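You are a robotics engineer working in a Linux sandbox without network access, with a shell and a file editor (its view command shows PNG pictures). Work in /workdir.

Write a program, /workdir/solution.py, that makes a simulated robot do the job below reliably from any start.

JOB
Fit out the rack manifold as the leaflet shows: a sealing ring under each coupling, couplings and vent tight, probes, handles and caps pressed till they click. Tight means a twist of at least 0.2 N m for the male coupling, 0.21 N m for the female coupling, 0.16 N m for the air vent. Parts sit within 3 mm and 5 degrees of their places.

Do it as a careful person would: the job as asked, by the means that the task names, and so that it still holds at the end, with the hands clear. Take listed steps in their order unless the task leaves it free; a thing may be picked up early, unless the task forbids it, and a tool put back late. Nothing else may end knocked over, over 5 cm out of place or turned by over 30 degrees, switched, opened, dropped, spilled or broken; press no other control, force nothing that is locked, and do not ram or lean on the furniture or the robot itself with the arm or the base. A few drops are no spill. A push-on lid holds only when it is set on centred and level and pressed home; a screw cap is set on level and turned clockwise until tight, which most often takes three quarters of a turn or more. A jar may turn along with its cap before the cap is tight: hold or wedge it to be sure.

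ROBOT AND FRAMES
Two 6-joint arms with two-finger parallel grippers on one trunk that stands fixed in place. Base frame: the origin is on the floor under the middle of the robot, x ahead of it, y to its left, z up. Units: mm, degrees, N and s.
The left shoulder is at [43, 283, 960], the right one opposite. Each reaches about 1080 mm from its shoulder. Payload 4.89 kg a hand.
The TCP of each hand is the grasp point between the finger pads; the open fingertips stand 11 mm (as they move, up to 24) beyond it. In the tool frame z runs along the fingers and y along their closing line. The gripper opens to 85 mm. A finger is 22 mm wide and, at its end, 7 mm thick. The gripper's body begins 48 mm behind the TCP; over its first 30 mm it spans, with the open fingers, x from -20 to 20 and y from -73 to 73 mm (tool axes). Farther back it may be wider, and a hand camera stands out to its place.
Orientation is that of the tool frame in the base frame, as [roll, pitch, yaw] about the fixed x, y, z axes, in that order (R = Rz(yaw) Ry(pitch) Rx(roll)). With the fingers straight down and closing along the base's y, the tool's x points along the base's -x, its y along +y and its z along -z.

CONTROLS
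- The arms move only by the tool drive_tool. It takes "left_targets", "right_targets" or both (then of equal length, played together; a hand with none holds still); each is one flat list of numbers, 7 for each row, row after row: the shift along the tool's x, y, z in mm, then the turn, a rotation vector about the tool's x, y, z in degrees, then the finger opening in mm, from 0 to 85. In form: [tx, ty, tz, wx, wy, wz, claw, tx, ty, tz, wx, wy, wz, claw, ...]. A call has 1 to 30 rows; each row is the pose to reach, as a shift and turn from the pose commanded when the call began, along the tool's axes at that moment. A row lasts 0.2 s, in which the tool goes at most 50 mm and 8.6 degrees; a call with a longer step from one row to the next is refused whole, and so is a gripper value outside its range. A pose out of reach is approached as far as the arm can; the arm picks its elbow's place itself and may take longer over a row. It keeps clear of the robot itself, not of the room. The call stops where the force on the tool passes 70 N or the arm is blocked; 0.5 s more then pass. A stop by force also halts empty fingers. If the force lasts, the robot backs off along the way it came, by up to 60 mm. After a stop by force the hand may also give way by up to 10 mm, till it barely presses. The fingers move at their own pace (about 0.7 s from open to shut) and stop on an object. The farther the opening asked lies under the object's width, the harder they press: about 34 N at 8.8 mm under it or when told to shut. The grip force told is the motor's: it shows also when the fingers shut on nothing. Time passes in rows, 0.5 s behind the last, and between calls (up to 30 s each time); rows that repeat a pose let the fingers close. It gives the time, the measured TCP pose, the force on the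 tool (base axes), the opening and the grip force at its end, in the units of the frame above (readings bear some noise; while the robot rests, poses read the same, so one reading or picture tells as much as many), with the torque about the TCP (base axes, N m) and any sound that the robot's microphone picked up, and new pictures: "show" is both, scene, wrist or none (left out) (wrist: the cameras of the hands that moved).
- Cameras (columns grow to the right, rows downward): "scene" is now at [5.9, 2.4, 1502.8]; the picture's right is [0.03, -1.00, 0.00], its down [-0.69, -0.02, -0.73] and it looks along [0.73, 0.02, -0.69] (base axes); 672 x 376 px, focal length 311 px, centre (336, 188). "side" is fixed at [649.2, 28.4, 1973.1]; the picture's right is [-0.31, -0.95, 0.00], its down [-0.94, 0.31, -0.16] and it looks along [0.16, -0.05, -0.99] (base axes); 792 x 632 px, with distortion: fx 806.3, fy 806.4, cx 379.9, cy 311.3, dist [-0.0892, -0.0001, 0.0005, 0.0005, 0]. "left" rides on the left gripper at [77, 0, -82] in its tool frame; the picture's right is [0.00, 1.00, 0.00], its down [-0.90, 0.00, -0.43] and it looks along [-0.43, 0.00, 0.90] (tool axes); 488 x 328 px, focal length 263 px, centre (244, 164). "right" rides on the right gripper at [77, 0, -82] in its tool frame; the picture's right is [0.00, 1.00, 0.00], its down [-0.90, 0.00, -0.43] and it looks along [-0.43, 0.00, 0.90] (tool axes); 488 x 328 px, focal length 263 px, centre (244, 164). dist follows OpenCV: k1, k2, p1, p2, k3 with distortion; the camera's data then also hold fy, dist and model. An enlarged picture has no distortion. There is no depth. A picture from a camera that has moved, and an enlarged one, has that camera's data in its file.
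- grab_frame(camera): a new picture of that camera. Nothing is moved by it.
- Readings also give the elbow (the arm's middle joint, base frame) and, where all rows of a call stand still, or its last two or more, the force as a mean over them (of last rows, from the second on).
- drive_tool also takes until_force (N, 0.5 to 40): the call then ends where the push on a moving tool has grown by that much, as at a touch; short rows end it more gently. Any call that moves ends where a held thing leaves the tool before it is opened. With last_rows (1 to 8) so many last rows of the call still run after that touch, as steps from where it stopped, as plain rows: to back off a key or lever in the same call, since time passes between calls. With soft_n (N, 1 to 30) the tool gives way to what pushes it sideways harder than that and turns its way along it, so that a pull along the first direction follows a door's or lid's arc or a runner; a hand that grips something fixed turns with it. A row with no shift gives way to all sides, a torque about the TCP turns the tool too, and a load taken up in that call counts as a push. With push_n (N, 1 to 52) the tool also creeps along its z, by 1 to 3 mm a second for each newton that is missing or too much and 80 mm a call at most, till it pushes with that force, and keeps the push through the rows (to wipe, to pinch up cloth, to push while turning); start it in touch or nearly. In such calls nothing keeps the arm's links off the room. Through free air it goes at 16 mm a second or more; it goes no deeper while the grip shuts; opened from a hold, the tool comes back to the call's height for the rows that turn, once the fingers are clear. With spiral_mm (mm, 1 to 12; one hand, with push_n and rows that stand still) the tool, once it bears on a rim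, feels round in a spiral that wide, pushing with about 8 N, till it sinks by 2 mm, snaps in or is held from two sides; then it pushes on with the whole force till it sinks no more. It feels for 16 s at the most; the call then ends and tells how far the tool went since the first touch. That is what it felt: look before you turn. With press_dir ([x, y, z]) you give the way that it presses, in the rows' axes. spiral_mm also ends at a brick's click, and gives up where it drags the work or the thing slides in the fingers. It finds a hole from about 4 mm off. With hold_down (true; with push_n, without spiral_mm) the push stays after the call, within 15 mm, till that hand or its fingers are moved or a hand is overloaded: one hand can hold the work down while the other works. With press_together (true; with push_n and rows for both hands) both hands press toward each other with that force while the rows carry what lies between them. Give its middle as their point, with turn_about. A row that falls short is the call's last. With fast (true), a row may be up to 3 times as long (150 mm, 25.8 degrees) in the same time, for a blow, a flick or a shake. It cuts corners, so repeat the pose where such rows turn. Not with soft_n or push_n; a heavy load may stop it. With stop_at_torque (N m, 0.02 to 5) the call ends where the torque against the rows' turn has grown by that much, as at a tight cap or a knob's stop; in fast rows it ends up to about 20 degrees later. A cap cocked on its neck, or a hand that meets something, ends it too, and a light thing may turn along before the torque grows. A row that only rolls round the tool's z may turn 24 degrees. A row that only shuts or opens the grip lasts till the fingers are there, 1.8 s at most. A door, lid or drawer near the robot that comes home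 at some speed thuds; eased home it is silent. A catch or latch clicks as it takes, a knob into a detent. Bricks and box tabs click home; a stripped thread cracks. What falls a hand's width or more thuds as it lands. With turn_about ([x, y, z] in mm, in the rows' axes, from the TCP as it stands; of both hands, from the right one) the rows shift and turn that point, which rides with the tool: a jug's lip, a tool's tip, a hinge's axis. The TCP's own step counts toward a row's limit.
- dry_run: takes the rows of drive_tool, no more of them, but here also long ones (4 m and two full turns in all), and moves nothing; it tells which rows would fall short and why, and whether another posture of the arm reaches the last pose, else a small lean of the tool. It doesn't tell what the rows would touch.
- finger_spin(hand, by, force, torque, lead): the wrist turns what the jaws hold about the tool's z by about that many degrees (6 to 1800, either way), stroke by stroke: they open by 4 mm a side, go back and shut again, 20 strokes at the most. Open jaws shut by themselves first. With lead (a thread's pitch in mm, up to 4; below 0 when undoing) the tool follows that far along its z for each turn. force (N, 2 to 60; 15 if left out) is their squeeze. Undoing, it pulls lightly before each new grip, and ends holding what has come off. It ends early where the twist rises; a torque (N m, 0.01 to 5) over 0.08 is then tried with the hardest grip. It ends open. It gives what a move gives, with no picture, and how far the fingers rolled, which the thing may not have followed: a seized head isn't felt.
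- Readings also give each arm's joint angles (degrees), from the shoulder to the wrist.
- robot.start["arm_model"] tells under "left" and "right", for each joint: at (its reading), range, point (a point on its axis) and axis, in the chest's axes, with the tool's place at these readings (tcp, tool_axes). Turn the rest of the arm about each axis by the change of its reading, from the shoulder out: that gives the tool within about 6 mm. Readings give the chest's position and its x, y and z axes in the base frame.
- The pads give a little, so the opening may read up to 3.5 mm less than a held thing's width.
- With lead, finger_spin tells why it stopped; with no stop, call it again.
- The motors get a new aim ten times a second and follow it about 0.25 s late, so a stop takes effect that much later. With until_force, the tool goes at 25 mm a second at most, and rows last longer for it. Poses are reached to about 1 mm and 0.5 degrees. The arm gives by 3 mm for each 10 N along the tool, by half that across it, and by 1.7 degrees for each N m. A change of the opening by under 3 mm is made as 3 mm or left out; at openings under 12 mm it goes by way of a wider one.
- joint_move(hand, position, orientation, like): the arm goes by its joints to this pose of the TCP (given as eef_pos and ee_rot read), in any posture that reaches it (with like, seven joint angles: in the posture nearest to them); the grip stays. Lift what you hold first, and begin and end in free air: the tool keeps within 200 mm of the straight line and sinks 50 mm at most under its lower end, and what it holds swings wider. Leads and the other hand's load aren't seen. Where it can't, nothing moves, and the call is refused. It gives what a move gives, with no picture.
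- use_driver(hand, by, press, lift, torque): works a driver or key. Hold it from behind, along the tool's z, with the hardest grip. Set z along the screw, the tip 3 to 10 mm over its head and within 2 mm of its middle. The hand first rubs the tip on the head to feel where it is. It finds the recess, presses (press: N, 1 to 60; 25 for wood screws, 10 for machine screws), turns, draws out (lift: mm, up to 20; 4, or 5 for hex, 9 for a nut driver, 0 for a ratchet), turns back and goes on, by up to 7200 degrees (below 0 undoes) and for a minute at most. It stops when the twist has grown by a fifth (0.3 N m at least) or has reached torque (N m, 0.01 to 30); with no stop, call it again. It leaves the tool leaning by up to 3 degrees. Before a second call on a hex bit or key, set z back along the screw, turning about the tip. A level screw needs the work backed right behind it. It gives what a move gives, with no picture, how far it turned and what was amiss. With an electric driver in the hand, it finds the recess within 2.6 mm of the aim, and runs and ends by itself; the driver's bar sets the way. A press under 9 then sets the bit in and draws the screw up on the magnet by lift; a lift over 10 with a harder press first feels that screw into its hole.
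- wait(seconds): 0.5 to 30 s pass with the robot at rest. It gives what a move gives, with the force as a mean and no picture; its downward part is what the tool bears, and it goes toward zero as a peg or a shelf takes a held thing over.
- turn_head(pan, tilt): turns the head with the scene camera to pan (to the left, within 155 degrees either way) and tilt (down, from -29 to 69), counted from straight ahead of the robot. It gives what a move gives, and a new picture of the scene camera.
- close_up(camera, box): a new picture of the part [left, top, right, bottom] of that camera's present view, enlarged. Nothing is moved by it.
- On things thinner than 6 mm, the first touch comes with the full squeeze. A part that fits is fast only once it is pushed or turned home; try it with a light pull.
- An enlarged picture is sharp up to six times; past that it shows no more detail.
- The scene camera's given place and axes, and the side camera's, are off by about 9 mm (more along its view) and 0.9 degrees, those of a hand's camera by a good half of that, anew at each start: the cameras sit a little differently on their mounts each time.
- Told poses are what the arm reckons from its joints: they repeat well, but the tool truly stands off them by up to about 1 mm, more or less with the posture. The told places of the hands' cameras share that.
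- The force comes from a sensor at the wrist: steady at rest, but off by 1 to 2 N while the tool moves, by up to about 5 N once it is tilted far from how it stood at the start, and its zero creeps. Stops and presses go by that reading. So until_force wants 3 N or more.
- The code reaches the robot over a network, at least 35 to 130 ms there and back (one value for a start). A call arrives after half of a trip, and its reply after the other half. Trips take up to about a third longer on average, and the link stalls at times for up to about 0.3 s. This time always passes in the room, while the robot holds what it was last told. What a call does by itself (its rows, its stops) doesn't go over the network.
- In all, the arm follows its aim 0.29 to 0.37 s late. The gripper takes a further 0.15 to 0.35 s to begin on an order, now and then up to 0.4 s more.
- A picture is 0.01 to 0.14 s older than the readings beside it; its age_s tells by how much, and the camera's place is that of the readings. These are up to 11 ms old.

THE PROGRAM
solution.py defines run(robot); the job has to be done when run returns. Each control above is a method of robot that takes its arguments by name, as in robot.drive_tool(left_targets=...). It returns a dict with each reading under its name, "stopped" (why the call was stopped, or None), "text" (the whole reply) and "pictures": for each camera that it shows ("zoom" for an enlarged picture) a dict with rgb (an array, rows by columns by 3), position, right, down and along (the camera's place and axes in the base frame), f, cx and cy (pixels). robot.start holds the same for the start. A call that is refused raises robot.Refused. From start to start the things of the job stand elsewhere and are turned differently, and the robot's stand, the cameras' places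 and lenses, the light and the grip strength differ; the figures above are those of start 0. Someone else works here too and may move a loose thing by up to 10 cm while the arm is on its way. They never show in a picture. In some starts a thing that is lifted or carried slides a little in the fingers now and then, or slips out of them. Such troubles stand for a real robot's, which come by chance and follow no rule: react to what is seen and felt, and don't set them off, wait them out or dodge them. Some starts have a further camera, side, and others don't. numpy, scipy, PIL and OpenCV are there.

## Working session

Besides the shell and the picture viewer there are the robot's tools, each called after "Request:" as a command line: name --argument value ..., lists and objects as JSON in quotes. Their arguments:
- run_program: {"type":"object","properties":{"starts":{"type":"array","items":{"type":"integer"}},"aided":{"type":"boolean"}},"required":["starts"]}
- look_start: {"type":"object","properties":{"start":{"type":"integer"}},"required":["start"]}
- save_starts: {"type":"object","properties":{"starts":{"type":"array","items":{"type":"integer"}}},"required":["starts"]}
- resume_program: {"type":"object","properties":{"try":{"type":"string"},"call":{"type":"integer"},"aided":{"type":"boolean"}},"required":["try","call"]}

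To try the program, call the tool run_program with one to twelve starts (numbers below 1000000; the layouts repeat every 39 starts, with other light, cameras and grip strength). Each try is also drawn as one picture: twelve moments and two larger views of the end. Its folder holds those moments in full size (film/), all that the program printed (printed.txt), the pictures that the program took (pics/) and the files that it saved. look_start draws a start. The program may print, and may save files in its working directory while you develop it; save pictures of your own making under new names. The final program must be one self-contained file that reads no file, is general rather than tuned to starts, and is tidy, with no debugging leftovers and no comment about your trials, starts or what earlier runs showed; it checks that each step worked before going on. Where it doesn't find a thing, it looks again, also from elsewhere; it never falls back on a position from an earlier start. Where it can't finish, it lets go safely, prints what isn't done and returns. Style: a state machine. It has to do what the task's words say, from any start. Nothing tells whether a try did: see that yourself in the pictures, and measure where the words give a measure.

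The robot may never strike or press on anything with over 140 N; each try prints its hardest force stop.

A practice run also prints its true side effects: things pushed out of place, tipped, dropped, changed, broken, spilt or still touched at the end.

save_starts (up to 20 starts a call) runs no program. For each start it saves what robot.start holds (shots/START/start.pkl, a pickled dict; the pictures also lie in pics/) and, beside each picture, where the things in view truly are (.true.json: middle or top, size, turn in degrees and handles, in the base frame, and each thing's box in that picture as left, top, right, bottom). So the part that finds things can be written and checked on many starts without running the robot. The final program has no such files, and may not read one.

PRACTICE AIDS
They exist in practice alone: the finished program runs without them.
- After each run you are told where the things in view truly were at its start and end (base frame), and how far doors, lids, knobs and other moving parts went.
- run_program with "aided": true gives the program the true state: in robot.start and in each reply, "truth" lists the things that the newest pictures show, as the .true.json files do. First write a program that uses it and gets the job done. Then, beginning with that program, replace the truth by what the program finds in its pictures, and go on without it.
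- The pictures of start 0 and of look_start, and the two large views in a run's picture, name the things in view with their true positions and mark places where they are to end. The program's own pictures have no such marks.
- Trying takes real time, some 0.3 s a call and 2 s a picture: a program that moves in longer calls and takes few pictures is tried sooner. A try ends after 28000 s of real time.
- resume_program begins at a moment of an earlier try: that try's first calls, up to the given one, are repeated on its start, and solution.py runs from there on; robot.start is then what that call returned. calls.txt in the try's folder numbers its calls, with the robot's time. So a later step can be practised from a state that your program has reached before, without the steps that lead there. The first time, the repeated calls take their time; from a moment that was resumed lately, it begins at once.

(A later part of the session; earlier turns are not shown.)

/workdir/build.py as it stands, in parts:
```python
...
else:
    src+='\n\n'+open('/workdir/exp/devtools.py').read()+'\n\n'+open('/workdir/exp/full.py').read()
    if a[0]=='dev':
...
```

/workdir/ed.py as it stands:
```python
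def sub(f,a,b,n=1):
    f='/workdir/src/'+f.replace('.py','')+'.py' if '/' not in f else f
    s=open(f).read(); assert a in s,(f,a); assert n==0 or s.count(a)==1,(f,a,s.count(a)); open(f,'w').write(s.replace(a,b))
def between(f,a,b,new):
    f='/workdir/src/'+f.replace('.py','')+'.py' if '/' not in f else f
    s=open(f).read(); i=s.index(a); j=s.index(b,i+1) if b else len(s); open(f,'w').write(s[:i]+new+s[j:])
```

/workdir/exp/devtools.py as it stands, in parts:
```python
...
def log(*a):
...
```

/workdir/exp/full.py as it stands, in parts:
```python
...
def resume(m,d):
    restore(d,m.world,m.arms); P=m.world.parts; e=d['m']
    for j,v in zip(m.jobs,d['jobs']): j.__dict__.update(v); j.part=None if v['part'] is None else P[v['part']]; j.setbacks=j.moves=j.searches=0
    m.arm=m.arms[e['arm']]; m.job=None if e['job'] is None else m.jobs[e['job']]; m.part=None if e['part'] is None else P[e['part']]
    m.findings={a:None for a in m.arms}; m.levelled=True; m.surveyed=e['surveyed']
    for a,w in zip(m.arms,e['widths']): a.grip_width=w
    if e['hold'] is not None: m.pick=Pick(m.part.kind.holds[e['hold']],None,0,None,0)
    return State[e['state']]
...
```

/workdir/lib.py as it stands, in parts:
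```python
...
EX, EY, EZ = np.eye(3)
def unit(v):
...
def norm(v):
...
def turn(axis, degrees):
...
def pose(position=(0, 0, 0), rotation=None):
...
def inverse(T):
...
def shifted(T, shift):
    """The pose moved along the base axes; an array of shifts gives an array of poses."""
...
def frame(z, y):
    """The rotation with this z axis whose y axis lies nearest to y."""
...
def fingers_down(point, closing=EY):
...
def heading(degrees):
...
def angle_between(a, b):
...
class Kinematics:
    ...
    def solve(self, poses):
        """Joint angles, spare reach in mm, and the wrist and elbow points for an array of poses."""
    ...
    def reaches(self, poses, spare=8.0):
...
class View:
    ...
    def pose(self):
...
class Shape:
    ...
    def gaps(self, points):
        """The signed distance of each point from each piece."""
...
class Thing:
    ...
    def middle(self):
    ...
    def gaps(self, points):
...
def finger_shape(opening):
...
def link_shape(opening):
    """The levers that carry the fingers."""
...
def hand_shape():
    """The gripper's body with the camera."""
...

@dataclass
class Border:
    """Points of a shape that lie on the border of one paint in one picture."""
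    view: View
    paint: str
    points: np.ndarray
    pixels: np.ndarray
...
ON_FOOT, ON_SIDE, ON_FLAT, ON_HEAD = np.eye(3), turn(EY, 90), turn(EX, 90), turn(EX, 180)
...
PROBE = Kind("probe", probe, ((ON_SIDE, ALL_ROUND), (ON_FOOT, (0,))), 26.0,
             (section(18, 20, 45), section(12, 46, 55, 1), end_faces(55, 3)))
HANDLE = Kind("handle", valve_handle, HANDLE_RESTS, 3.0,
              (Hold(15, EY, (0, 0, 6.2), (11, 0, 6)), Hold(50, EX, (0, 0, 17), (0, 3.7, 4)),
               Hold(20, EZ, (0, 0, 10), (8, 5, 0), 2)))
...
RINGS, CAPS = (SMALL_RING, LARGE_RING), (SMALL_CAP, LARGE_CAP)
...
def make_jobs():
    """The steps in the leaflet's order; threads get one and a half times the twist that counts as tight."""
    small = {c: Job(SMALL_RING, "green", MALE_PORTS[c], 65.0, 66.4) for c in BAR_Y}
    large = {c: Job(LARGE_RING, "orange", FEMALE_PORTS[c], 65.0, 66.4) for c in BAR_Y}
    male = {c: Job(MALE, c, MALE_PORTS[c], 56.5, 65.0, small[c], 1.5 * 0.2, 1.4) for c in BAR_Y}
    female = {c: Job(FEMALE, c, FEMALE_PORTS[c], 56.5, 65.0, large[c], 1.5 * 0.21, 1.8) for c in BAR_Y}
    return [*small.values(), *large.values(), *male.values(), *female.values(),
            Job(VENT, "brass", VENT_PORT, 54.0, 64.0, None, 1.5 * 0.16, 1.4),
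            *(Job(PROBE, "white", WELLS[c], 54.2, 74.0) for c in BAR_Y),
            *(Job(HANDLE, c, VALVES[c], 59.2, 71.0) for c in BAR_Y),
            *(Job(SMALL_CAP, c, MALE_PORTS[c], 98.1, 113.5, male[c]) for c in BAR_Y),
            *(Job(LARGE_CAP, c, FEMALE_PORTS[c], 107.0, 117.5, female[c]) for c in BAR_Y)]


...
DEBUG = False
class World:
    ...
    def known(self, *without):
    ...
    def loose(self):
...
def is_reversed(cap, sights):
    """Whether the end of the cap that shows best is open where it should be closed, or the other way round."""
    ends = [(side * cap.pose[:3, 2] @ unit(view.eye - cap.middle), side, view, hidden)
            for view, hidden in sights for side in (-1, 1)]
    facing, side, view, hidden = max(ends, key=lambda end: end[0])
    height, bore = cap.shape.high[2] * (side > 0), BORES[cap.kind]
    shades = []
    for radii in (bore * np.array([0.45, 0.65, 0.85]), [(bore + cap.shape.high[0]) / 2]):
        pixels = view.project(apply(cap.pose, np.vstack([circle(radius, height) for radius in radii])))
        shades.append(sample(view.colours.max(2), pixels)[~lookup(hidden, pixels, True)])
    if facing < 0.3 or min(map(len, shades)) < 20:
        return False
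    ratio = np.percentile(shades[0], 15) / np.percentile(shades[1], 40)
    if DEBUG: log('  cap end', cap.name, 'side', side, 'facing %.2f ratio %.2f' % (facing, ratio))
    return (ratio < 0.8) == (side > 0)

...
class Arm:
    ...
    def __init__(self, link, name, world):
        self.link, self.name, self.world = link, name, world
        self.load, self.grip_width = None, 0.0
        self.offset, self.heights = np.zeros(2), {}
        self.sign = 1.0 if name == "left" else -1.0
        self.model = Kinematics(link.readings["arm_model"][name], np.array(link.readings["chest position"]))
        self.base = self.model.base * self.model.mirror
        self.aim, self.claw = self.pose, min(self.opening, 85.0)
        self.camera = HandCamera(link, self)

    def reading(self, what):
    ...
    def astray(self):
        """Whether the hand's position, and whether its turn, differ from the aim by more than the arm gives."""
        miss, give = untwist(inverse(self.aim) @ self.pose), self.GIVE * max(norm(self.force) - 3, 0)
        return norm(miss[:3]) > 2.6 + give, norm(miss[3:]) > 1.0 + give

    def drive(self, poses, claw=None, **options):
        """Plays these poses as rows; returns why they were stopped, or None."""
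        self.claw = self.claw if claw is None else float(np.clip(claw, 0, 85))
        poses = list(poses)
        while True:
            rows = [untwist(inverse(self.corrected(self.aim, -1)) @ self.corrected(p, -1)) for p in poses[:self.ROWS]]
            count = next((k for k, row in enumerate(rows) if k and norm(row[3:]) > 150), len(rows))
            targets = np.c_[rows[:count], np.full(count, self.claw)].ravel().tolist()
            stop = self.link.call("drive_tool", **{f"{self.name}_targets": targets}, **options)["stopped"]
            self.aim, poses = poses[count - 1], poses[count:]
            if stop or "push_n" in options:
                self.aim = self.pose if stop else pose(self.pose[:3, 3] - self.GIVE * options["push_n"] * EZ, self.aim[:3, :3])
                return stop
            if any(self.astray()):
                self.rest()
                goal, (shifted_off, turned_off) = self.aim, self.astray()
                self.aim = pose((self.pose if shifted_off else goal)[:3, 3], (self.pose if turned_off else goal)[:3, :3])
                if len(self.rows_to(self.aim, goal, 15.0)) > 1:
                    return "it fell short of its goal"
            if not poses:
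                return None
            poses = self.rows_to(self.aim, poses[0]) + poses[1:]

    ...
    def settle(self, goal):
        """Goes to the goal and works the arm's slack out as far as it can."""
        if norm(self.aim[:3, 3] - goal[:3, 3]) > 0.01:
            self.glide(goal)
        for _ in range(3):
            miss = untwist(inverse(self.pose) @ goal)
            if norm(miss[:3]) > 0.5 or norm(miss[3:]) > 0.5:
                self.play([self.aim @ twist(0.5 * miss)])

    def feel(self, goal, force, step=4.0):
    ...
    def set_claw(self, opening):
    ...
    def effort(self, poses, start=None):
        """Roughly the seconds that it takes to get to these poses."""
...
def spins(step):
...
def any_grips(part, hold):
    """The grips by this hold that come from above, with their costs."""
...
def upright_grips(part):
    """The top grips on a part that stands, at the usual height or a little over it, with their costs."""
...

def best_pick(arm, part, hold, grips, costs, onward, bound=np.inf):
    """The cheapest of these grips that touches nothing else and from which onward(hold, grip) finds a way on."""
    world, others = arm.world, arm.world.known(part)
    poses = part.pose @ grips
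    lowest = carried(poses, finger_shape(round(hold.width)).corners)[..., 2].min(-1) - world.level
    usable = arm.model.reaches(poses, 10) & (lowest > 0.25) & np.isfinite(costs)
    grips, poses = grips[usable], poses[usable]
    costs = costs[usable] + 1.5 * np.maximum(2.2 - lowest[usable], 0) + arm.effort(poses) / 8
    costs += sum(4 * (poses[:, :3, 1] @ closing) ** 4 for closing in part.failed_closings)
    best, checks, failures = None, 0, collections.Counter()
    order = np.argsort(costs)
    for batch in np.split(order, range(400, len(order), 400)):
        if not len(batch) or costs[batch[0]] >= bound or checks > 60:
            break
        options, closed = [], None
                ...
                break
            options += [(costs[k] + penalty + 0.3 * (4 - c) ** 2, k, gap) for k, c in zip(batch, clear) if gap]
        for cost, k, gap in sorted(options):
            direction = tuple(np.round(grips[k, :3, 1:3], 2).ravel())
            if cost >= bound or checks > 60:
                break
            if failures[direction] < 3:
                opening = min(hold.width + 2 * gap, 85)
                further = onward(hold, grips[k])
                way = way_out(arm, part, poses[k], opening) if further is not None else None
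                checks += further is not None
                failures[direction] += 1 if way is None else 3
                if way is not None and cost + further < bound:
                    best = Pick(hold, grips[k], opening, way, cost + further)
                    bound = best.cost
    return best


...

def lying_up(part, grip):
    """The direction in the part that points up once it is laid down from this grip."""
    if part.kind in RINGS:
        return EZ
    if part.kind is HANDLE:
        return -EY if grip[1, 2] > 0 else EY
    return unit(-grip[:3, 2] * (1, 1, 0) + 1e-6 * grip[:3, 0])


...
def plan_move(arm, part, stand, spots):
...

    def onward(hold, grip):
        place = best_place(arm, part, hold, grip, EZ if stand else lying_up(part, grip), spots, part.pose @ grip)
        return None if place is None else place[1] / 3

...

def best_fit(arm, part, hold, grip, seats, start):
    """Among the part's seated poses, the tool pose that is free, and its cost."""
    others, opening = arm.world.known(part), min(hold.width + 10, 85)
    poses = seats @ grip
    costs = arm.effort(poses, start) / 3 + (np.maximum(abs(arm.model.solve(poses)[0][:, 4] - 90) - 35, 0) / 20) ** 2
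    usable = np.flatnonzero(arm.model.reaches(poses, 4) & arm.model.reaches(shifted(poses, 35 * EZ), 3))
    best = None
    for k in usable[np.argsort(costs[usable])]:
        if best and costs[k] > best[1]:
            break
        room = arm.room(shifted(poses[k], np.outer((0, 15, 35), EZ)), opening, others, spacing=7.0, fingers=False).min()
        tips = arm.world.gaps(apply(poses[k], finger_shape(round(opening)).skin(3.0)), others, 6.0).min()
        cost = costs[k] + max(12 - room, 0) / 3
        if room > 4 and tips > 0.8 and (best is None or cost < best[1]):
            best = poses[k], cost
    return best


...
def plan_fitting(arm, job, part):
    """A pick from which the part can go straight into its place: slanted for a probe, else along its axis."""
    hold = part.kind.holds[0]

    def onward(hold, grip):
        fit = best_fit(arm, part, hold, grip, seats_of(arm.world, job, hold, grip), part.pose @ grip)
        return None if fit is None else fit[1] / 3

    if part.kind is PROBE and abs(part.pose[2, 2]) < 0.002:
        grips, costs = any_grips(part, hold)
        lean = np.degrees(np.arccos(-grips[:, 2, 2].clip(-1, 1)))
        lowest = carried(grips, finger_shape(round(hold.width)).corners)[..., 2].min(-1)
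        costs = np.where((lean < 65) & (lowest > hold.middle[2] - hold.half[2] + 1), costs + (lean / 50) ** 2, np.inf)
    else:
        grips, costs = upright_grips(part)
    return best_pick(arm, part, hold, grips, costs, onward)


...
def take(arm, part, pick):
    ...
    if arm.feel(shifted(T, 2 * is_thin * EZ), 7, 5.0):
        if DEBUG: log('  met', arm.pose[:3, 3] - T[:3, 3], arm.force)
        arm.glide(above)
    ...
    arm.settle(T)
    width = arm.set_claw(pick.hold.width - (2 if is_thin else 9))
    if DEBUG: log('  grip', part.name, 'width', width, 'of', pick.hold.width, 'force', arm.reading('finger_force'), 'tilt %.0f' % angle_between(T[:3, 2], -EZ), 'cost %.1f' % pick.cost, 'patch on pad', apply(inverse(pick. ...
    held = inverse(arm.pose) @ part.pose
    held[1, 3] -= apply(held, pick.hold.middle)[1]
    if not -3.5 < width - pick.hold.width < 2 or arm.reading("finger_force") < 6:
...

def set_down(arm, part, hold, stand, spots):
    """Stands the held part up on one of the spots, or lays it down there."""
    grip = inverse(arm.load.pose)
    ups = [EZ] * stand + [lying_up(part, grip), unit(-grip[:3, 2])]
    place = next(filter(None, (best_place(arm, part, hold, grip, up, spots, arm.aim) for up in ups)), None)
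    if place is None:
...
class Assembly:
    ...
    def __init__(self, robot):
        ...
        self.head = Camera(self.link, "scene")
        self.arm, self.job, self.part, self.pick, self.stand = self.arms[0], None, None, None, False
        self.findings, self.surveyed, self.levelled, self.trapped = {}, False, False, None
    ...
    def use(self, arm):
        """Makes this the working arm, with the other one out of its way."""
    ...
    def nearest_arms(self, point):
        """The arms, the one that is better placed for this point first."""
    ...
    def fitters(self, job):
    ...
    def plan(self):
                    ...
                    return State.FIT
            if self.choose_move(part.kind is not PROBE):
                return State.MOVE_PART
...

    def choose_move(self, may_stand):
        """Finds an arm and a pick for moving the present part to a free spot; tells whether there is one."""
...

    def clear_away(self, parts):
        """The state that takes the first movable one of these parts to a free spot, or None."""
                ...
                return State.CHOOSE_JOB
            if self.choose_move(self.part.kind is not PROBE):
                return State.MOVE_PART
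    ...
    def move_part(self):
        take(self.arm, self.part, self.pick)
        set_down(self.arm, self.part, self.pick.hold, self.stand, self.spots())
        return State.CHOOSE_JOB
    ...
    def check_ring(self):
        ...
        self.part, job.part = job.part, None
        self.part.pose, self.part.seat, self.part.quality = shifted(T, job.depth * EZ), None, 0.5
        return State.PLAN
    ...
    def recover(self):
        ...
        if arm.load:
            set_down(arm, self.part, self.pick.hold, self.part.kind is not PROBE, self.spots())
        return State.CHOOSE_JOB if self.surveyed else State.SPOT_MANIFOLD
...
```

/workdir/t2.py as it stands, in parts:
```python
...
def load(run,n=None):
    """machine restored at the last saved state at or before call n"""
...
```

View /workdir/pics/m1.png

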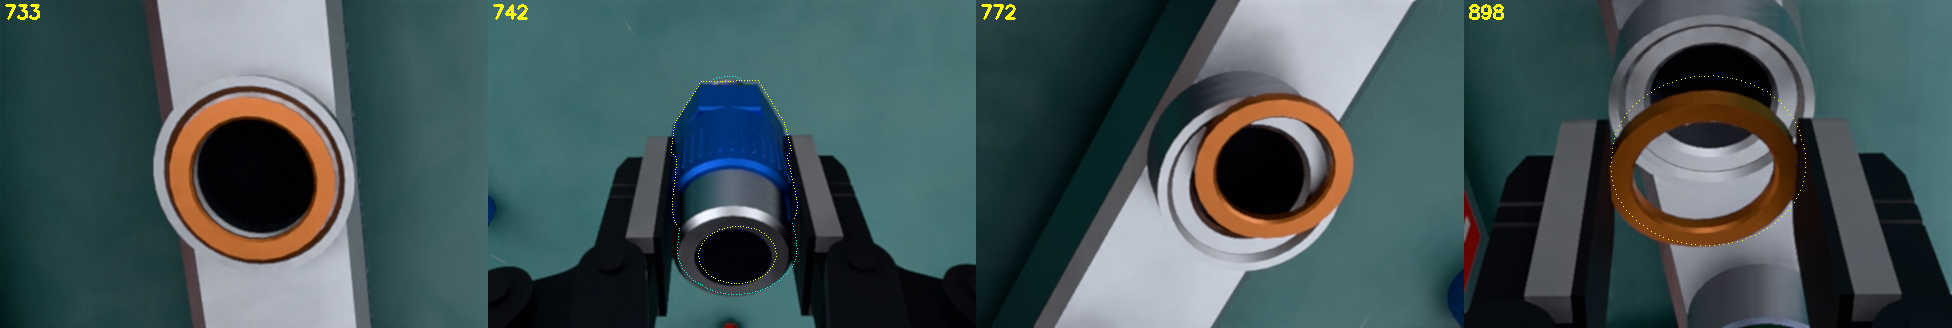

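```bash
cd /workdir && cat > e_tmp.py <<'EOF'
from ed import *
# wind-up
sub('h_arm','return norm(miss[:3]) > 2.6 + give,','return norm(miss[:3]) > 2.0 + give + self.lead,')
sub('h_arm','        self.load, self.grip_width = None, 0.0\n','        self.load, self.grip_width, self.lead = None, 0.0, 0.0\n')
sub('h_arm','''            self.aim, poses = poses[count - 1], poses[count:]
''','''            self.aim, poses = poses[count - 1], poses[count:]
            self.lead *= norm(rows[count - 1][:3]) < 12
''')
sub('h_arm','''            if norm(miss[:3]) > 0.5 or norm(miss[3:]) > 0.5:
''','''            if norm(miss[:3]) > 0.5 or norm(miss[3:]) > 0.5:
                self.lead += 0.5 * norm(miss[:3])
''')
sub('h_arm','''"""Goes to the goal and works the arm's slack out as far as it can."""''','''"""Goes to the goal and works the arm's slack out as far as it can, by giving the aim a lead."""''')
# thresholds
sub('g_world','(ratio < 0.8)','(ratio < 0.92)')
sub('f_parts','MALE_PORTS[c], 56.5, 65.0,','MALE_PORTS[c], 56.5, 67.0,')
sub('f_parts','FEMALE_PORTS[c], 56.5, 65.0,','FEMALE_PORTS[c], 56.5, 67.0,')
sub('n_machine','shifted(T, job.depth * EZ), None, 0.5','shifted(T, (job.depth + 0.5) * EZ), None, 0.5')
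sub('l_handling','''    width = arm.set_claw(pick.hold.width - (2 if is_thin else 9))
''','''    width = arm.set_claw(pick.hold.width - (2 if is_thin else 9))
    if is_thin and arm.reading("finger_force") < 6:
        width = arm.set_claw(pick.hold.width - 6)
''')
# ways of setting down
sub('k_grips','''@dataclass
class Pick:
    """The grip is the tool's pose in the part's frame; the hand comes in and leaves along the way out."""
    hold: Hold
    grip: np.ndarray
''','''Rest = enum.Enum("Rest", "STANDING LYING AS_FOUND")


@dataclass
class Pick:
    """The hand comes in and leaves along the way out.

    The grip is the tool's pose in the part's frame; up is the direction in that frame that points up when it is set down.
    """
    hold: Hold
    grip: np.ndarray
    up: np.ndarray
''')
sub('k_grips','def best_pick(arm, part, hold, grips, costs, onward, bound=np.inf):','def best_pick(arm, part, hold, grips, ups, costs, onward, bound=np.inf):')
sub('k_grips','onward(hold, grip) finds','onward(hold, grip, up) finds')
sub('k_grips','grips, poses = grips[usable], poses[usable]','grips, ups, poses = grips[usable], ups[usable], poses[usable]')
sub('k_grips','further = onward(hold, grips[k])','further = onward(hold, grips[k], ups[k])')
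sub('k_grips','Pick(hold, grips[k], opening','Pick(hold, grips[k], ups[k], opening')
between('k_grips','def lying_up(','def best_fit(','''def resting_ups(part, grips, rest):
    """For each grip, the direction in the part that points up when it is set down to this rest.

    A handle that cannot be turned right onto its flat side is tipped so far that it falls there.
    """
    back = -grips[:, :3, 2]
    if rest is Rest.STANDING or part.kind in RINGS:
        return np.broadcast_to(EZ, back.shape)
    if rest is Rest.AS_FOUND:
        return np.broadcast_to(part.pose[2, :3], back.shape)
    if part.kind is not HANDLE:
        return unit(back * (1, 1, 0) + 1e-6 * grips[:, :3, 0])
    flat, along = np.where(back[:, 1:2] < 0, -EY, EY), abs(back[:, 1:2])
    return np.where(along > 0.6, flat, 0.6 * back + 0.8 * unit(flat - along * back + 1e-9))


def resting_room(part, hold, grips, ups):
    """How far the fingers stay over the table while the part is set down; minus infinity where the hand cannot do it."""
    in_tool = np.einsum("ni,nij->nj", ups, grips[:, :3, :3])
    heights = (grips[:, :3, 3] * ups).sum(1) - (ups @ part.shape.corners.T).min(1)
    fingers, links, body = ((in_tool @ shape.corners.T).min(1) + heights for shape in
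                            (finger_shape(round(hold.width)), link_shape(round(min(hold.width + 14, 85))), hand_shape()))
    able = (in_tool[:, 2] < -0.25) & (abs(in_tool[:, 1]) < 0.3) & (links > 4) & (body > 6)
    return np.where(able, fingers + 2.8 * (part.kind in RINGS), -np.inf)


def best_place(arm, part, hold, grip, up, spots, start):
    """The tool's pose, and its cost, that sets the part down on a free spot with this direction of it up."""
    if not spots or resting_room(part, hold, grip[None], up[None])[0] < -3.5:
        return None
    world, others = arm.world, arm.world.known(part)
    rest = frame(up, np.roll(up, 1) + (0.1, 0.2, 0.3)).T
    height = -((part.shape.corners - part.shape.middle) @ up).min() + 2.8 * (part.kind in RINGS)
    held = spins(15) @ pose((0, 0, height), rest) @ pose(-part.shape.middle) @ grip
    poses = np.concatenate([shifted(held, spot) for spot, _ in spots])
    costs = np.repeat([cost - spots[0][1] for _, cost in spots], len(held)) + arm.effort(poses, start) / 3
    costs += (np.maximum(abs(arm.model.solve(poses)[0][:, 4] - 90) - 35, 0) / 20) ** 2
    if abs(up[2]) < 0.5:
        axes = (poses @ inverse(grip))[:, :3, 2]
        costs += (100 - world.gaps(poses[:, :3, 3] + 100 * axes, others, 100.0)) / 30
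        costs += part.times_laid * (1 - axes @ heading(140 * part.times_laid))
    usable = np.flatnonzero(arm.model.reaches(poses, 25) & arm.model.reaches(shifted(poses, 70 * EZ), 15))
    for k in usable[np.argsort(costs[usable])][:40]:
        if arm.room(poses[k][None], min(hold.width + 14, 85), others, spacing=16.0, table=False).min() > 12:
            return poses[k], costs[k]
    return None


def plan_move(arm, part, rest, spots):
    """A pick from which the part can be set down to this rest on one of the spots."""
    best = None

    def onward(hold, grip, up):
        place = best_place(arm, part, hold, grip, up, spots, part.pose @ grip)
        return None if place is None else place[1] / 3

    for hold in part.kind.holds:
        grips, costs = upright_grips(part) if part.kind in RINGS else any_grips(part, hold)
        ups = resting_ups(part, grips, rest)
        room = resting_room(part, hold, grips, ups)
        slope, down = np.einsum("ni,nij->jn", ups, grips[:, :3, 1:3])
        usable = (room > 0.8) & (abs(slope) < 0.1) if rest is Rest.STANDING else room > -1.5
        costs = costs + (np.degrees(np.arccos(-down.clip(-1, 1))) / 50) ** 2 + 0.5 * np.clip(1.8 - room, 0, 4)
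        best = best_pick(arm, part, hold, grips, ups, np.where(usable, costs, np.inf), onward, best.cost if best else np.inf) or best
    return best


''')
sub('k_grips','''    def onward(hold, grip):
        fit''','''    def onward(hold, grip, _):
        fit''')
sub('k_grips','''    return best_pick(arm, part, hold, grips, costs, onward)
''','''    ups = resting_ups(part, grips, Rest.LYING if part.kind is PROBE else Rest.STANDING)
    return best_pick(arm, part, hold, grips, ups, costs, onward)
''')
sub('l_handling','''def set_down(arm, part, hold, stand, spots):
    """Stands the held part up on one of the spots, or lays it down there."""
    grip = inverse(arm.load.pose)
    ups = [EZ] * stand + [lying_up(part, grip), unit(-grip[:3, 2])]
    place = next(filter(None, (best_place(arm, part, hold, grip,''','''def set_down(arm, part, pick, spots):
    """Sets the held part down on one of the spots, the way the pick meant it to rest if it can."""
    grip = inverse(arm.load.pose)
    ups = pick.up, resting_ups(part, grip[None], Rest.LYING)[0], unit(-grip[:3, 2])
    place = next(filter(None, (best_place(arm, part, pick.hold, grip,''')
sub('n_machine','self.arm, self.job, self.part, self.pick, self.stand = self.arms[0], None, None, None, False','self.arm, self.job, self.part, self.pick = self.arms[0], None, None, None')
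between('n_machine','    def choose_move(','    def clear_away(','''    def choose_move(self):
        """Finds an arm and a pick for moving the present part to a free spot, upright if it can; tells whether there is one."""
        working, part = self.arm, self.part
        for as_found, self.arm in itertools.product((False, True), self.nearest_arms(part.middle)):
            spots = self.spots()
            standing = None if as_found or part.kind is PROBE else plan_move(self.arm, part, Rest.STANDING, spots)
            awkward = not standing or standing.cost > 10 + 3 * part.times_laid
            lying = plan_move(self.arm, part, Rest.AS_FOUND if as_found else Rest.LYING, spots) if awkward else None
            if DEBUG: log('  moves', self.arm.name, as_found, standing and round(standing.cost, 1), lying and round(lying.cost, 1))
            self.pick = standing if standing and (not lying or standing.cost < lying.cost + 6) else lying
            if self.pick:
                self.use(self.arm)
                return True
        self.arm = working
        return False

''')
sub('n_machine','self.choose_move(part.kind is not PROBE)','self.choose_move()')
sub('n_machine','self.choose_move(self.part.kind is not PROBE)','self.choose_move()')
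sub('n_machine','set_down(self.arm, self.part, self.pick.hold, self.stand, self.spots())','set_down(self.arm, self.part, self.pick, self.spots())')
sub('n_machine','set_down(arm, self.part, self.pick.hold, self.part.kind is not PROBE, self.spots())','set_down(arm, self.part, self.pick, self.spots())')
sub('/workdir/exp/full.py',"Pick(m.part.kind.holds[e['hold']],None,0,None,0)","Pick(m.part.kind.holds[e['hold']],None,EZ,0,None,0)")
EOF
python3 e_tmp.py && python3 build.py dev && python3 namecheck.py | head -3; grep -n "m.stand\|\.stand\b" exp/*.py src/*.py | head; cat > t24.py <<'EOF'
"""census: chain of moves from every rest of every kind to a fit"""
from t2 import *
import lib
from multiprocessing import Pool
def chain(arg):
    run,n,name,rest,xy,yaw=arg
    m=load(run,n); W=m.world; p=m.part=next(p for p in W.loose() if p.name==name); m.use=lambda a:setattr(m,'arm',a)
    m.job=job=next(j for j in m.jobs if (j.kind,j.colour)==(p.kind,p.colour))
    for a in m.arms: a.aim=fingers_down((520,300*a.sign,1040))
    if rest is not None:
        R=rest; h=-((p.shape.corners-p.shape.middle)@R[2]).min(); p.pose=pose((*xy,W.level+h),turn(EZ,yaw)@R)@pose(-p.shape.middle)
    out=[]; t=time.time(); p.times_laid=0
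    for step in range(5):
        if any(plan_fitting(a,job,p) for a in m.fitters(job)): out.append('FIT'); break
        if not m.choose_move(): out.append('STUCK'); break
        k=m.pick; T=best_place(m.arm,p,k.hold,k.grip,k.up,m.spots(),p.pose@k.grip)[0]
        out.append('%s w%g t%d>%d c%.0f'%(m.arm.name[0],k.hold.width,angle_between((p.pose@k.grip)[:3,2],-EZ),angle_between(T[:3,2],-EZ),k.cost))
        p.pose=T@inverse(k.grip); p.times_laid+=1
        if p.kind is HANDLE and 0.1<abs(k.up[2])<0.9:
            lv=p.pose[:3,1]*np.sign(k.up[1]); R=turn(np.cross(lv,EZ),angle_between(lv,EZ))@p.pose[:3,:3]; p.pose=pose((*p.middle[:2],W.level+7.5),R)@pose(-p.shape.middle)
    return name,None if rest is None else rest[2].round().tolist(),xy,out,round(time.time()-t)
if __name__=='__main__':
    A=[('023_start14',1330,'red small cap',None,None,0),('023_start12',855,'red handle',None,None,0)]
    for name in ('red male coupling','red female coupling','brass air vent','white probe','red handle','red small cap','red large cap'):
        for rest in (ON_HEAD,ON_FLAT if 'handle' in name else ON_SIDE,ON_FOOT if 'probe' in name else None):
            if rest is not None: A.append(('023_start7',430,name,rest,(560,-60),70))
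    for r in Pool(2).imap(chain,A): print(*r,flush=True)
EOF
timeout 570 python3 t24.py 2>&1 | tail -24
```

```text
src/n_machine.py:20:        self.arm, self.job, self.part, self.pick, self.stand = self.arms[0], None, None, None, False
src/n_machine.py:230:            self.stand = bool(standing and (not lying or standing.cost < lying.cost + 6))
src/n_machine.py:231:            self.pick = standing if self.stand else lying
src/n_machine.py:250:        set_down(self.arm, self.part, self.pick.hold, self.stand, self.spots())
multiprocessing.pool.RemoteTraceback: 
"""
Traceback (most recent call last):
  File "/workdir/t24.py", line 15, in chain
    if not m.choose_move(): out.append('STUCK'); break
           ~~~~~~~~~~~~~^^
TypeError: Assembly.choose_move() missing 1 required positional argument: 'may_stand'
"""

The above exception was the direct cause of the following exception:

Traceback (most recent call last):
  File "/workdir/t24.py", line 27, in <module>
    for r in Pool(2).imap(chain,A): print(*r,flush=True)
             ~~~~~~~~~~~~^^^^^^^^^
TypeError: Assembly.choose_move() missing 1 required positional argument: 'may_stand'Traceback (most recent call last):
  File "/workdir/e_tmp.py", line 16, in <module>
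    sub('f_parts','MALE_PORTS[c], 56.5, 65.0,','MALE_PORTS[c], 56.5, 67.0,')
    ~~~^^^^^^^^^^^^^^^^^^^^^^^^^^^^^^^^^^^^^^^^^^^^^^^^^^^^^^^^^^^^^^^^^^^^^
  File "/workdir/ed.py", line 3, in sub
    s=open(f).read(); assert a in s,(f,a); assert n==0 or s.count(a)==1,(f,a,s.count(a)); open(f,'w').write(s.replace(a,b))
                                                  ^^^^^^^^^^^^^^^^^^^^^
AssertionError: ('/workdir/src/f_parts.py', 'MALE_PORTS[c], 56.5, 65.0,', 2)
```

```bash
cd /workdir && python3 - <<'EOF'
s=open('e_tmp.py').read()
rest=s[s.index("sub('n_machine','shifted(T, job.depth * EZ)"):]
open('e_tmp.py','w').write("from ed import *\nsub('f_parts','MALE_PORTS[c], 56.5, 65.0,','MALE_PORTS[c], 56.5, 67.0,',0)\n"+rest)
EOF
python3 e_tmp.py && python3 build.py dev && python3 namecheck.py | head -1; grep -c "56.5, 67.0" src/f_parts.py; grep -c "self.lead" src/h_arm.py; grep -n "\.stand\b" exp/*.py src/*.py | head -3; timeout 570 python3 t24.py 2>&1 | tail -24
```

```text
unused local at in misses
2
4
red small cap None None ['r w21 t30>60 c5', 'r w21 t29>59 c5', 'FIT'] 3
red handle None None ['l w50 t0>53 c6', 'r w50 t59>30 c7', 'FIT'] 1
red male coupling [0.0, 0.0, -1.0] (560, -60) ['r w16.4 t0>0 c7', 'r w16.4 t0>0 c7', 'r w16.4 t0>0 c7', 'r w16.4 t0>0 c7', 'r w16.4 t0>0 c7'] 1
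red male coupling [-1.0, 0.0, 0.0] (560, -60) ['r w12 t19>70 c6', 'FIT'] 2
red female coupling [0.0, 0.0, -1.0] (560, -60) ['r w28.6 t59>29 c4', 'l w28.6 t30>59 c3', 'FIT'] 2
red female coupling [-1.0, 0.0, 0.0] (560, -60) ['r w28.6 t19>70 c4', 'FIT'] 2
brass air vent [0.0, 0.0, -1.0] (560, -60) ['r w32 t40>50 c2', 'r w32 t39>49 c2', 'FIT'] 3
brass air vent [-1.0, 0.0, 0.0] (560, -60) ['r w32 t39>50 c2', 'FIT'] 2
white probe [0.0, 0.0, -1.0] (560, -60) ['r w18 t30>60 c4', 'FIT'] 1
white probe [-1.0, 0.0, 0.0] (560, -60) ['FIT'] 0
white probe [0.0, 0.0, 1.0] (560, -60) ['FIT'] 1
red handle [0.0, 0.0, -1.0] (560, -60) ['r w50 t0>53 c6', 'l w50 t30>59 c7', 'FIT'] 1
red handle [0.0, 1.0, 0.0] (560, -60) ['r w50 t59>30 c7', 'FIT'] 0
red small cap [0.0, 0.0, -1.0] (560, -60) ['r w21 t30>60 c5', 'l w21 t29>59 c5', 'FIT'] 2
red small cap [-1.0, 0.0, 0.0] (560, -60) ['r w21 t30>59 c6', 'FIT'] 1
red large cap [0.0, 0.0, -1.0] (560, -60) ['r w32 t50>39 c5', 'l w32 t30>59 c5', 'FIT'] 2
red large cap [-1.0, 0.0, 0.0] (560, -60) ['r w32 t30>59 c5', 'FIT'] 1
```

```bash
cd /workdir && ls && wc -l src/*.py && cat src/k_grips.py
```

```text
build.py
cl.py
dev.py
e_tmp.py
ed.py
exp
fake.py
fs.py
hv.py
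last.py
lg.py
lib.py
namecheck.py
ortho_all.py
pics
runs
sb.sh
shots
solution.py
src
start0
t1.py
t10.py
t11.py
t12.py
t13.py
t14.py
t15.py
t16.py
t17.py
t18.py
t19.py
t2.py
t20.py
t21.py
t22.py
t23.py
t24.py
t3.py
t4.py
t5.py
t6.py
t7.py
t8.py
t9.py
t_kin.py
tile.py
util_dump.py
zo.py
   105 src/a_geometry.py
    65 src/b_kinematics.py
   118 src/c_camera.py
   200 src/d_shapes.py
   248 src/e_fitting.py
   157 src/f_parts.py
   238 src/g_world.py
   339 src/h_arm.py
   257 src/j_survey.py
   261 src/k_grips.py
   145 src/l_handling.py
   256 src/m_mounting.py
   367 src/n_machine.py
  2756 total


# ---------------------------------------------------------------------------
# Planning how to take a part and where to set it down
# ---------------------------------------------------------------------------

Rest = enum.Enum("Rest", "STANDING LYING AS_FOUND")


@dataclass
class Pick:
    """The hand comes in and leaves along the way out.

    The grip is the tool's pose in the part's frame; up is the direction in that frame that points up when it is set down.
    """
    hold: Hold
    grip: np.ndarray
    up: np.ndarray
    opening: float
    way_out: np.ndarray
    cost: float


def spins(step):
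    return np.array([flat_pose(0, 0, 0, a) for a in range(0, 360, step)])


@functools.lru_cache(None)
def grips_by(hold, shape):
    """For each direction of the fingers, the grips that meet this hold and nothing wider, with their costs."""
    patch = np.array(list(itertools.product(*(np.arange(-h, h + 0.01, 1.0) for h in hold.half))))
    skin = carried(spins(15)[:4] if hold.is_round else [np.eye(4)], shape.skin(2.0)).reshape(-1, 3) - hold.middle
    wider = skin[abs(skin @ hold.across) > hold.width / 2 + 0.5]
    u, depth = (a.reshape(-1, 1) for a in np.meshgrid(np.arange(-14, 14.1, 2), np.arange(-6, 22.1, 1.5)))
    groups = []
    for angle in range(0, 360, 10):
        for side in (1,) if hold.is_round else (1, -1):
            R = frame(turn(hold.across, angle) @ np.roll(hold.across, 1), side * hold.across)
            p, w = patch @ R, wider @ R
            touching = (np.minimum(11 - abs(p[:, 0] - u), np.minimum(depth - p[:, 2], 37 - depth + p[:, 2])) / 4).clip(0, 1)
            contact = touching.sum(1) if hold.is_round else 17 * (touching.sum(1) / min(len(patch), 120)).clip(0, 1) ** 2
            blocked = ((abs(w[:, 0] - u) < 12.2) & (depth - w[:, 2] > -1.2)).any(1) | (depth[:, 0] - (skin @ R)[:, 2].min() > 48)
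            good = (contact >= 5.5) & ~blocked
            centre = (touching @ patch)[good] / touching.sum(1)[good, None] + hold.middle
            costs = hold.cost + 5 * np.maximum(1 - contact[good] / 17, 0) + norm(centre - shape.middle) / 16
            offsets = np.c_[u, 0 * u, depth - finger_tip(hold.width)][good]
            if good.any():
                groups.append((shifted(pose(hold.middle, R), offsets @ R.T), costs))
    return groups


def any_grips(part, hold):
    """The grips by this hold that come from above, with their costs."""
    up = part.pose[2, :3]
    rolls = flat_pose(0, 0, 0, bearing(up)) @ spins(12) if hold.is_round else np.eye(4)[None]
    grips, costs = [np.zeros((0, 4, 4))], [np.zeros(0)]
    for group, cost in grips_by(hold, part.shape):
        for roll in rolls:
            _, slope, down = up @ (roll @ group[0])[:3, :3]
            if abs(slope) < 0.45 and down < -0.45:
                grips.append(roll @ group)
                costs.append(cost + (math.degrees(math.acos(-max(down, -1))) / 42) ** 2 + 6 * slope ** 2)
    return np.concatenate(grips), np.concatenate(costs)


def top_grips(part, tips):
    """The grips straight along the part's axis, with the fingertips at this height on it."""
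    hold = part.kind.holds[0]
    return spins(10 if hold.is_round else 180) @ fingers_down((0, 0, tips + finger_tip(hold.width)))


def upright_grips(part):
    """The top grips on a part that stands, at the usual height or a little over it, with their costs."""
    levels = [top_grips(part, part.kind.tips + higher) for higher in (0, 1.45)]
    stands = part.pose[2, 2] > (0.5 if part.kind in RINGS else 0.9999)
    return np.concatenate(levels), np.repeat((0.0, 3.0) if stands else (np.inf, np.inf), len(levels[0]))


def way_out(arm, part, T, opening):
    """A direction in which hand and part can leave this pose, or None."""
    world, others = arm.world, arm.world.known(part)
    inward = unit((arm.base - T[:3, 3]) * (1, 1, 0))
    steps = np.array([0, 3, 7, 12, 18, 26, 36, 48, 60.0])[:, None]
    if arm.room(T[None], opening, others, spacing=9.0, fingers=False).min() < 3:
        return None
    for way in [EZ, -T[:3, 2], unit(EZ + 0.5 * inward)] + [unit(EZ + heading(a)) for a in range(0, 360, 60)]:
        poses = shifted(T, steps * way)
        load = world.clearance(carried(shifted(part.pose, steps * way), part.shape.skin(4.0)), others, 4.0).min(1)
        if (arm.model.reaches(poses, 5).all() and load.min() > min(load[0], 1.0) - 0.4
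                and world.clearance(carried(poses, finger_shape(round(opening)).skin(3.0)), world.known(), 4.0).min() > 0.2
                and arm.room(poses[::2], opening, others, spacing=12.0, fingers=False).min() > 2.5):
            return way
    return None


def best_pick(arm, part, hold, grips, ups, costs, onward, bound=np.inf):
    """The cheapest of these grips that touches nothing else and from which onward(hold, grip, up) finds a way on."""
    world, others = arm.world, arm.world.known(part)
    poses = part.pose @ grips
    lowest = carried(poses, finger_shape(round(hold.width)).corners)[..., 2].min(-1) - world.level
    usable = arm.model.reaches(poses, 10) & (lowest > 0.25) & np.isfinite(costs)
    grips, ups, poses = grips[usable], ups[usable], poses[usable]
    costs = costs[usable] + 1.5 * np.maximum(2.2 - lowest[usable], 0) + arm.effort(poses) / 8
    costs += sum(4 * (poses[:, :3, 1] @ closing) ** 4 for closing in part.failed_closings)
    best, checks, failures = None, 0, collections.Counter()
    order = np.argsort(costs)
    for batch in np.split(order, range(400, len(order), 400)):
        if not len(batch) or costs[batch[0]] >= bound or checks > 60:
            break
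        options, closed = [], None
        for gap, penalty in ((0, 0), (2.2, 1.6), (3.5, 0.7), (6, 0)):
            tips = finger_shape(round(min(hold.width + 2 * gap, 85))).skin(4.5)
            clear = world.gaps(carried(poses[batch], tips), others, 4.0).min(-1)
            closed = clear if closed is None else closed
            clear = np.minimum(clear, closed + 1)
            batch, clear, closed = batch[clear > 0.4], clear[clear > 0.4], closed[clear > 0.4]
            if not len(batch):
                break
            options += [(costs[k] + penalty + 0.3 * (4 - c) ** 2, k, gap) for k, c in zip(batch, clear) if gap]
        for cost, k, gap in sorted(options):
            direction = tuple(np.round(grips[k, :3, 1:3], 2).ravel())
            if cost >= bound or checks > 60:
                break
            if failures[direction] < 3:
                opening = min(hold.width + 2 * gap, 85)
                further = onward(hold, grips[k], ups[k])
                way = way_out(arm, part, poses[k], opening) if further is not None else None
                checks += further is not None
                failures[direction] += 1 if way is None else 3
                if way is not None and cost + further < bound:
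                    best = Pick(hold, grips[k], ups[k], opening, way, cost + further)
                    bound = best.cost
    return best


def free_spots(arms, part):
    """Places on the bare table where these arms have room to work, the best first, with their costs."""
    world = arms[0].world
    spots = np.array([(x, y, world.level) for x in np.arange(420, 1000, 20.0) for y in np.arange(-500, 501, 20.0)])
    spots = spots[world.on_table(spots, 70)]
    room = world.gaps(spots + 8 * EZ, world.known(part) + world.reserved, 150.0)
    spans = np.array([arm.span(spots) for arm in arms])
    costs = ((150 - room) / 55) ** 2 + (((spans - 600) / 130) ** 2).max(0) + norm(spots - world.manifold.middle) / 400
    costs[(room < 45) | (spans.max(0) > 870)] = np.inf
    chosen = []
    for k in np.argsort(costs):
        if np.isfinite(costs[k]) and len(chosen) < 5 and all(norm(spots[k] - spot) > 70 for spot, _ in chosen):
            chosen.append((spots[k], costs[k]))
    return chosen


def resting_ups(part, grips, rest):
    """For each grip, the direction in the part that points up when it is set down to this rest.

    A handle that cannot be turned right onto its flat side is tipped so far that it falls there.
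    """
    back = -grips[:, :3, 2]
    if rest is Rest.STANDING or part.kind in RINGS:
        return np.broadcast_to(EZ, back.shape)
    if rest is Rest.AS_FOUND:
        return np.broadcast_to(part.pose[2, :3], back.shape)
    if part.kind is not HANDLE:
        return unit(back * (1, 1, 0) + 1e-6 * grips[:, :3, 0])
    flat, along = np.where(back[:, 1:2] < 0, -EY, EY), abs(back[:, 1:2])
    return np.where(along > 0.6, flat, 0.6 * back + 0.8 * unit(flat - along * back + 1e-9))


def resting_room(part, hold, grips, ups):
    """How far the fingers stay over the table while the part is set down; minus infinity where the hand cannot do it."""
    in_tool = np.einsum("ni,nij->nj", ups, grips[:, :3, :3])
    heights = (grips[:, :3, 3] * ups).sum(1) - (ups @ part.shape.corners.T).min(1)
    fingers, links, body = ((in_tool @ shape.corners.T).min(1) + heights for shape in
                            (finger_shape(round(hold.width)), link_shape(round(min(hold.width + 14, 85))), hand_shape()))
    able = (in_tool[:, 2] < -0.25) & (abs(in_tool[:, 1]) < 0.3) & (links > 4) & (body > 6)
    return np.where(able, fingers + 2.8 * (part.kind in RINGS), -np.inf)


def best_place(arm, part, hold, grip, up, spots, start):
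    """The tool's pose, and its cost, that sets the part down on a free spot with this direction of it up."""
    if not spots or resting_room(part, hold, grip[None], up[None])[0] < -3.5:
        return None
    world, others = arm.world, arm.world.known(part)
    rest = frame(up, np.roll(up, 1) + (0.1, 0.2, 0.3)).T
    height = -((part.shape.corners - part.shape.middle) @ up).min() + 2.8 * (part.kind in RINGS)
    held = spins(15) @ pose((0, 0, height), rest) @ pose(-part.shape.middle) @ grip
    poses = np.concatenate([shifted(held, spot) for spot, _ in spots])
    costs = np.repeat([cost - spots[0][1] for _, cost in spots], len(held)) + arm.effort(poses, start) / 3
    costs += (np.maximum(abs(arm.model.solve(poses)[0][:, 4] - 90) - 35, 0) / 20) ** 2
    if abs(up[2]) < 0.5:
        axes = (poses @ inverse(grip))[:, :3, 2]
        costs += (100 - world.gaps(poses[:, :3, 3] + 100 * axes, others, 100.0)) / 30
        costs += part.times_laid * (1 - axes @ heading(140 * part.times_laid))
    usable = np.flatnonzero(arm.model.reaches(poses, 25) & arm.model.reaches(shifted(poses, 70 * EZ), 15))
    for k in usable[np.argsort(costs[usable])][:40]:
        if arm.room(poses[k][None], min(hold.width + 14, 85), others, spacing=16.0, table=False).min() > 12:
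            return poses[k], costs[k]
    return None


def plan_move(arm, part, rest, spots):
    """A pick from which the part can be set down to this rest on one of the spots."""
    best = None

    def onward(hold, grip, up):
        place = best_place(arm, part, hold, grip, up, spots, part.pose @ grip)
        return None if place is None else place[1] / 3

    for hold in part.kind.holds:
        grips, costs = upright_grips(part) if part.kind in RINGS else any_grips(part, hold)
        ups = resting_ups(part, grips, rest)
        room = resting_room(part, hold, grips, ups)
        slope, down = np.einsum("ni,nij->jn", ups, grips[:, :3, 1:3])
        usable = (room > 0.8) & (abs(slope) < 0.1) if rest is Rest.STANDING else room > -1.5
        costs = costs + (np.degrees(np.arccos(-down.clip(-1, 1))) / 50) ** 2 + 0.5 * np.clip(1.8 - room, 0, 4)
        best = best_pick(arm, part, hold, grips, ups, np.where(usable, costs, np.inf), onward, best.cost if best else np.inf) or best
    return best


def best_fit(arm, part, hold, grip, seats, start):
    """Among the part's seated poses, the tool pose that is free, and its cost."""
    others, opening = arm.world.known(part), min(hold.width + 10, 85)
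    poses = seats @ grip
    costs = arm.effort(poses, start) / 3 + (np.maximum(abs(arm.model.solve(poses)[0][:, 4] - 90) - 35, 0) / 20) ** 2
    usable = np.flatnonzero(arm.model.reaches(poses, 4) & arm.model.reaches(shifted(poses, 35 * EZ), 3))
    best = None
    for k in usable[np.argsort(costs[usable])]:
        if best and costs[k] > best[1]:
            break
        room = arm.room(shifted(poses[k], np.outer((0, 15, 35), EZ)), opening, others, spacing=7.0, fingers=False).min()
        tips = arm.world.gaps(apply(poses[k], finger_shape(round(opening)).skin(3.0)), others, 6.0).min()
        cost = costs[k] + max(12 - room, 0) / 3
        if room > 4 and tips > 0.8 and (best is None or cost < best[1]):
            best = poses[k], cost
    return best


def seats_of(world, job, hold, grip):
    """The poses in which the part may end in its place; a ring is let go with the fingertips just over the lip."""
    seat = world.manifold.pose @ job.seat
    if job.kind in RINGS:
        seat = shifted(seat, (job.mouth - job.home + max(0.7 + finger_tip(hold.width) - grip[2, 3], 0.3)) * EZ)
    return seat @ spins(10 if hold.is_round else 180)


def plan_fitting(arm, job, part):
    """A pick from which the part can go straight into its place: slanted for a probe, else along its axis."""
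    hold = part.kind.holds[0]

    def onward(hold, grip, _):
        fit = best_fit(arm, part, hold, grip, seats_of(arm.world, job, hold, grip), part.pose @ grip)
        return None if fit is None else fit[1] / 3

    if part.kind is PROBE and abs(part.pose[2, 2]) < 0.002:
        grips, costs = any_grips(part, hold)
        lean = np.degrees(np.arccos(-grips[:, 2, 2].clip(-1, 1)))
        lowest = carried(grips, finger_shape(round(hold.width)).corners)[..., 2].min(-1)
        costs = np.where((lean < 65) & (lowest > hold.middle[2] - hold.half[2] + 1), costs + (lean / 50) ** 2, np.inf)
    else:
        grips, costs = upright_grips(part)
    ups = resting_ups(part, grips, Rest.LYING if part.kind is PROBE else Rest.STANDING)
    return best_pick(arm, part, hold, grips, ups, costs, onward)
```

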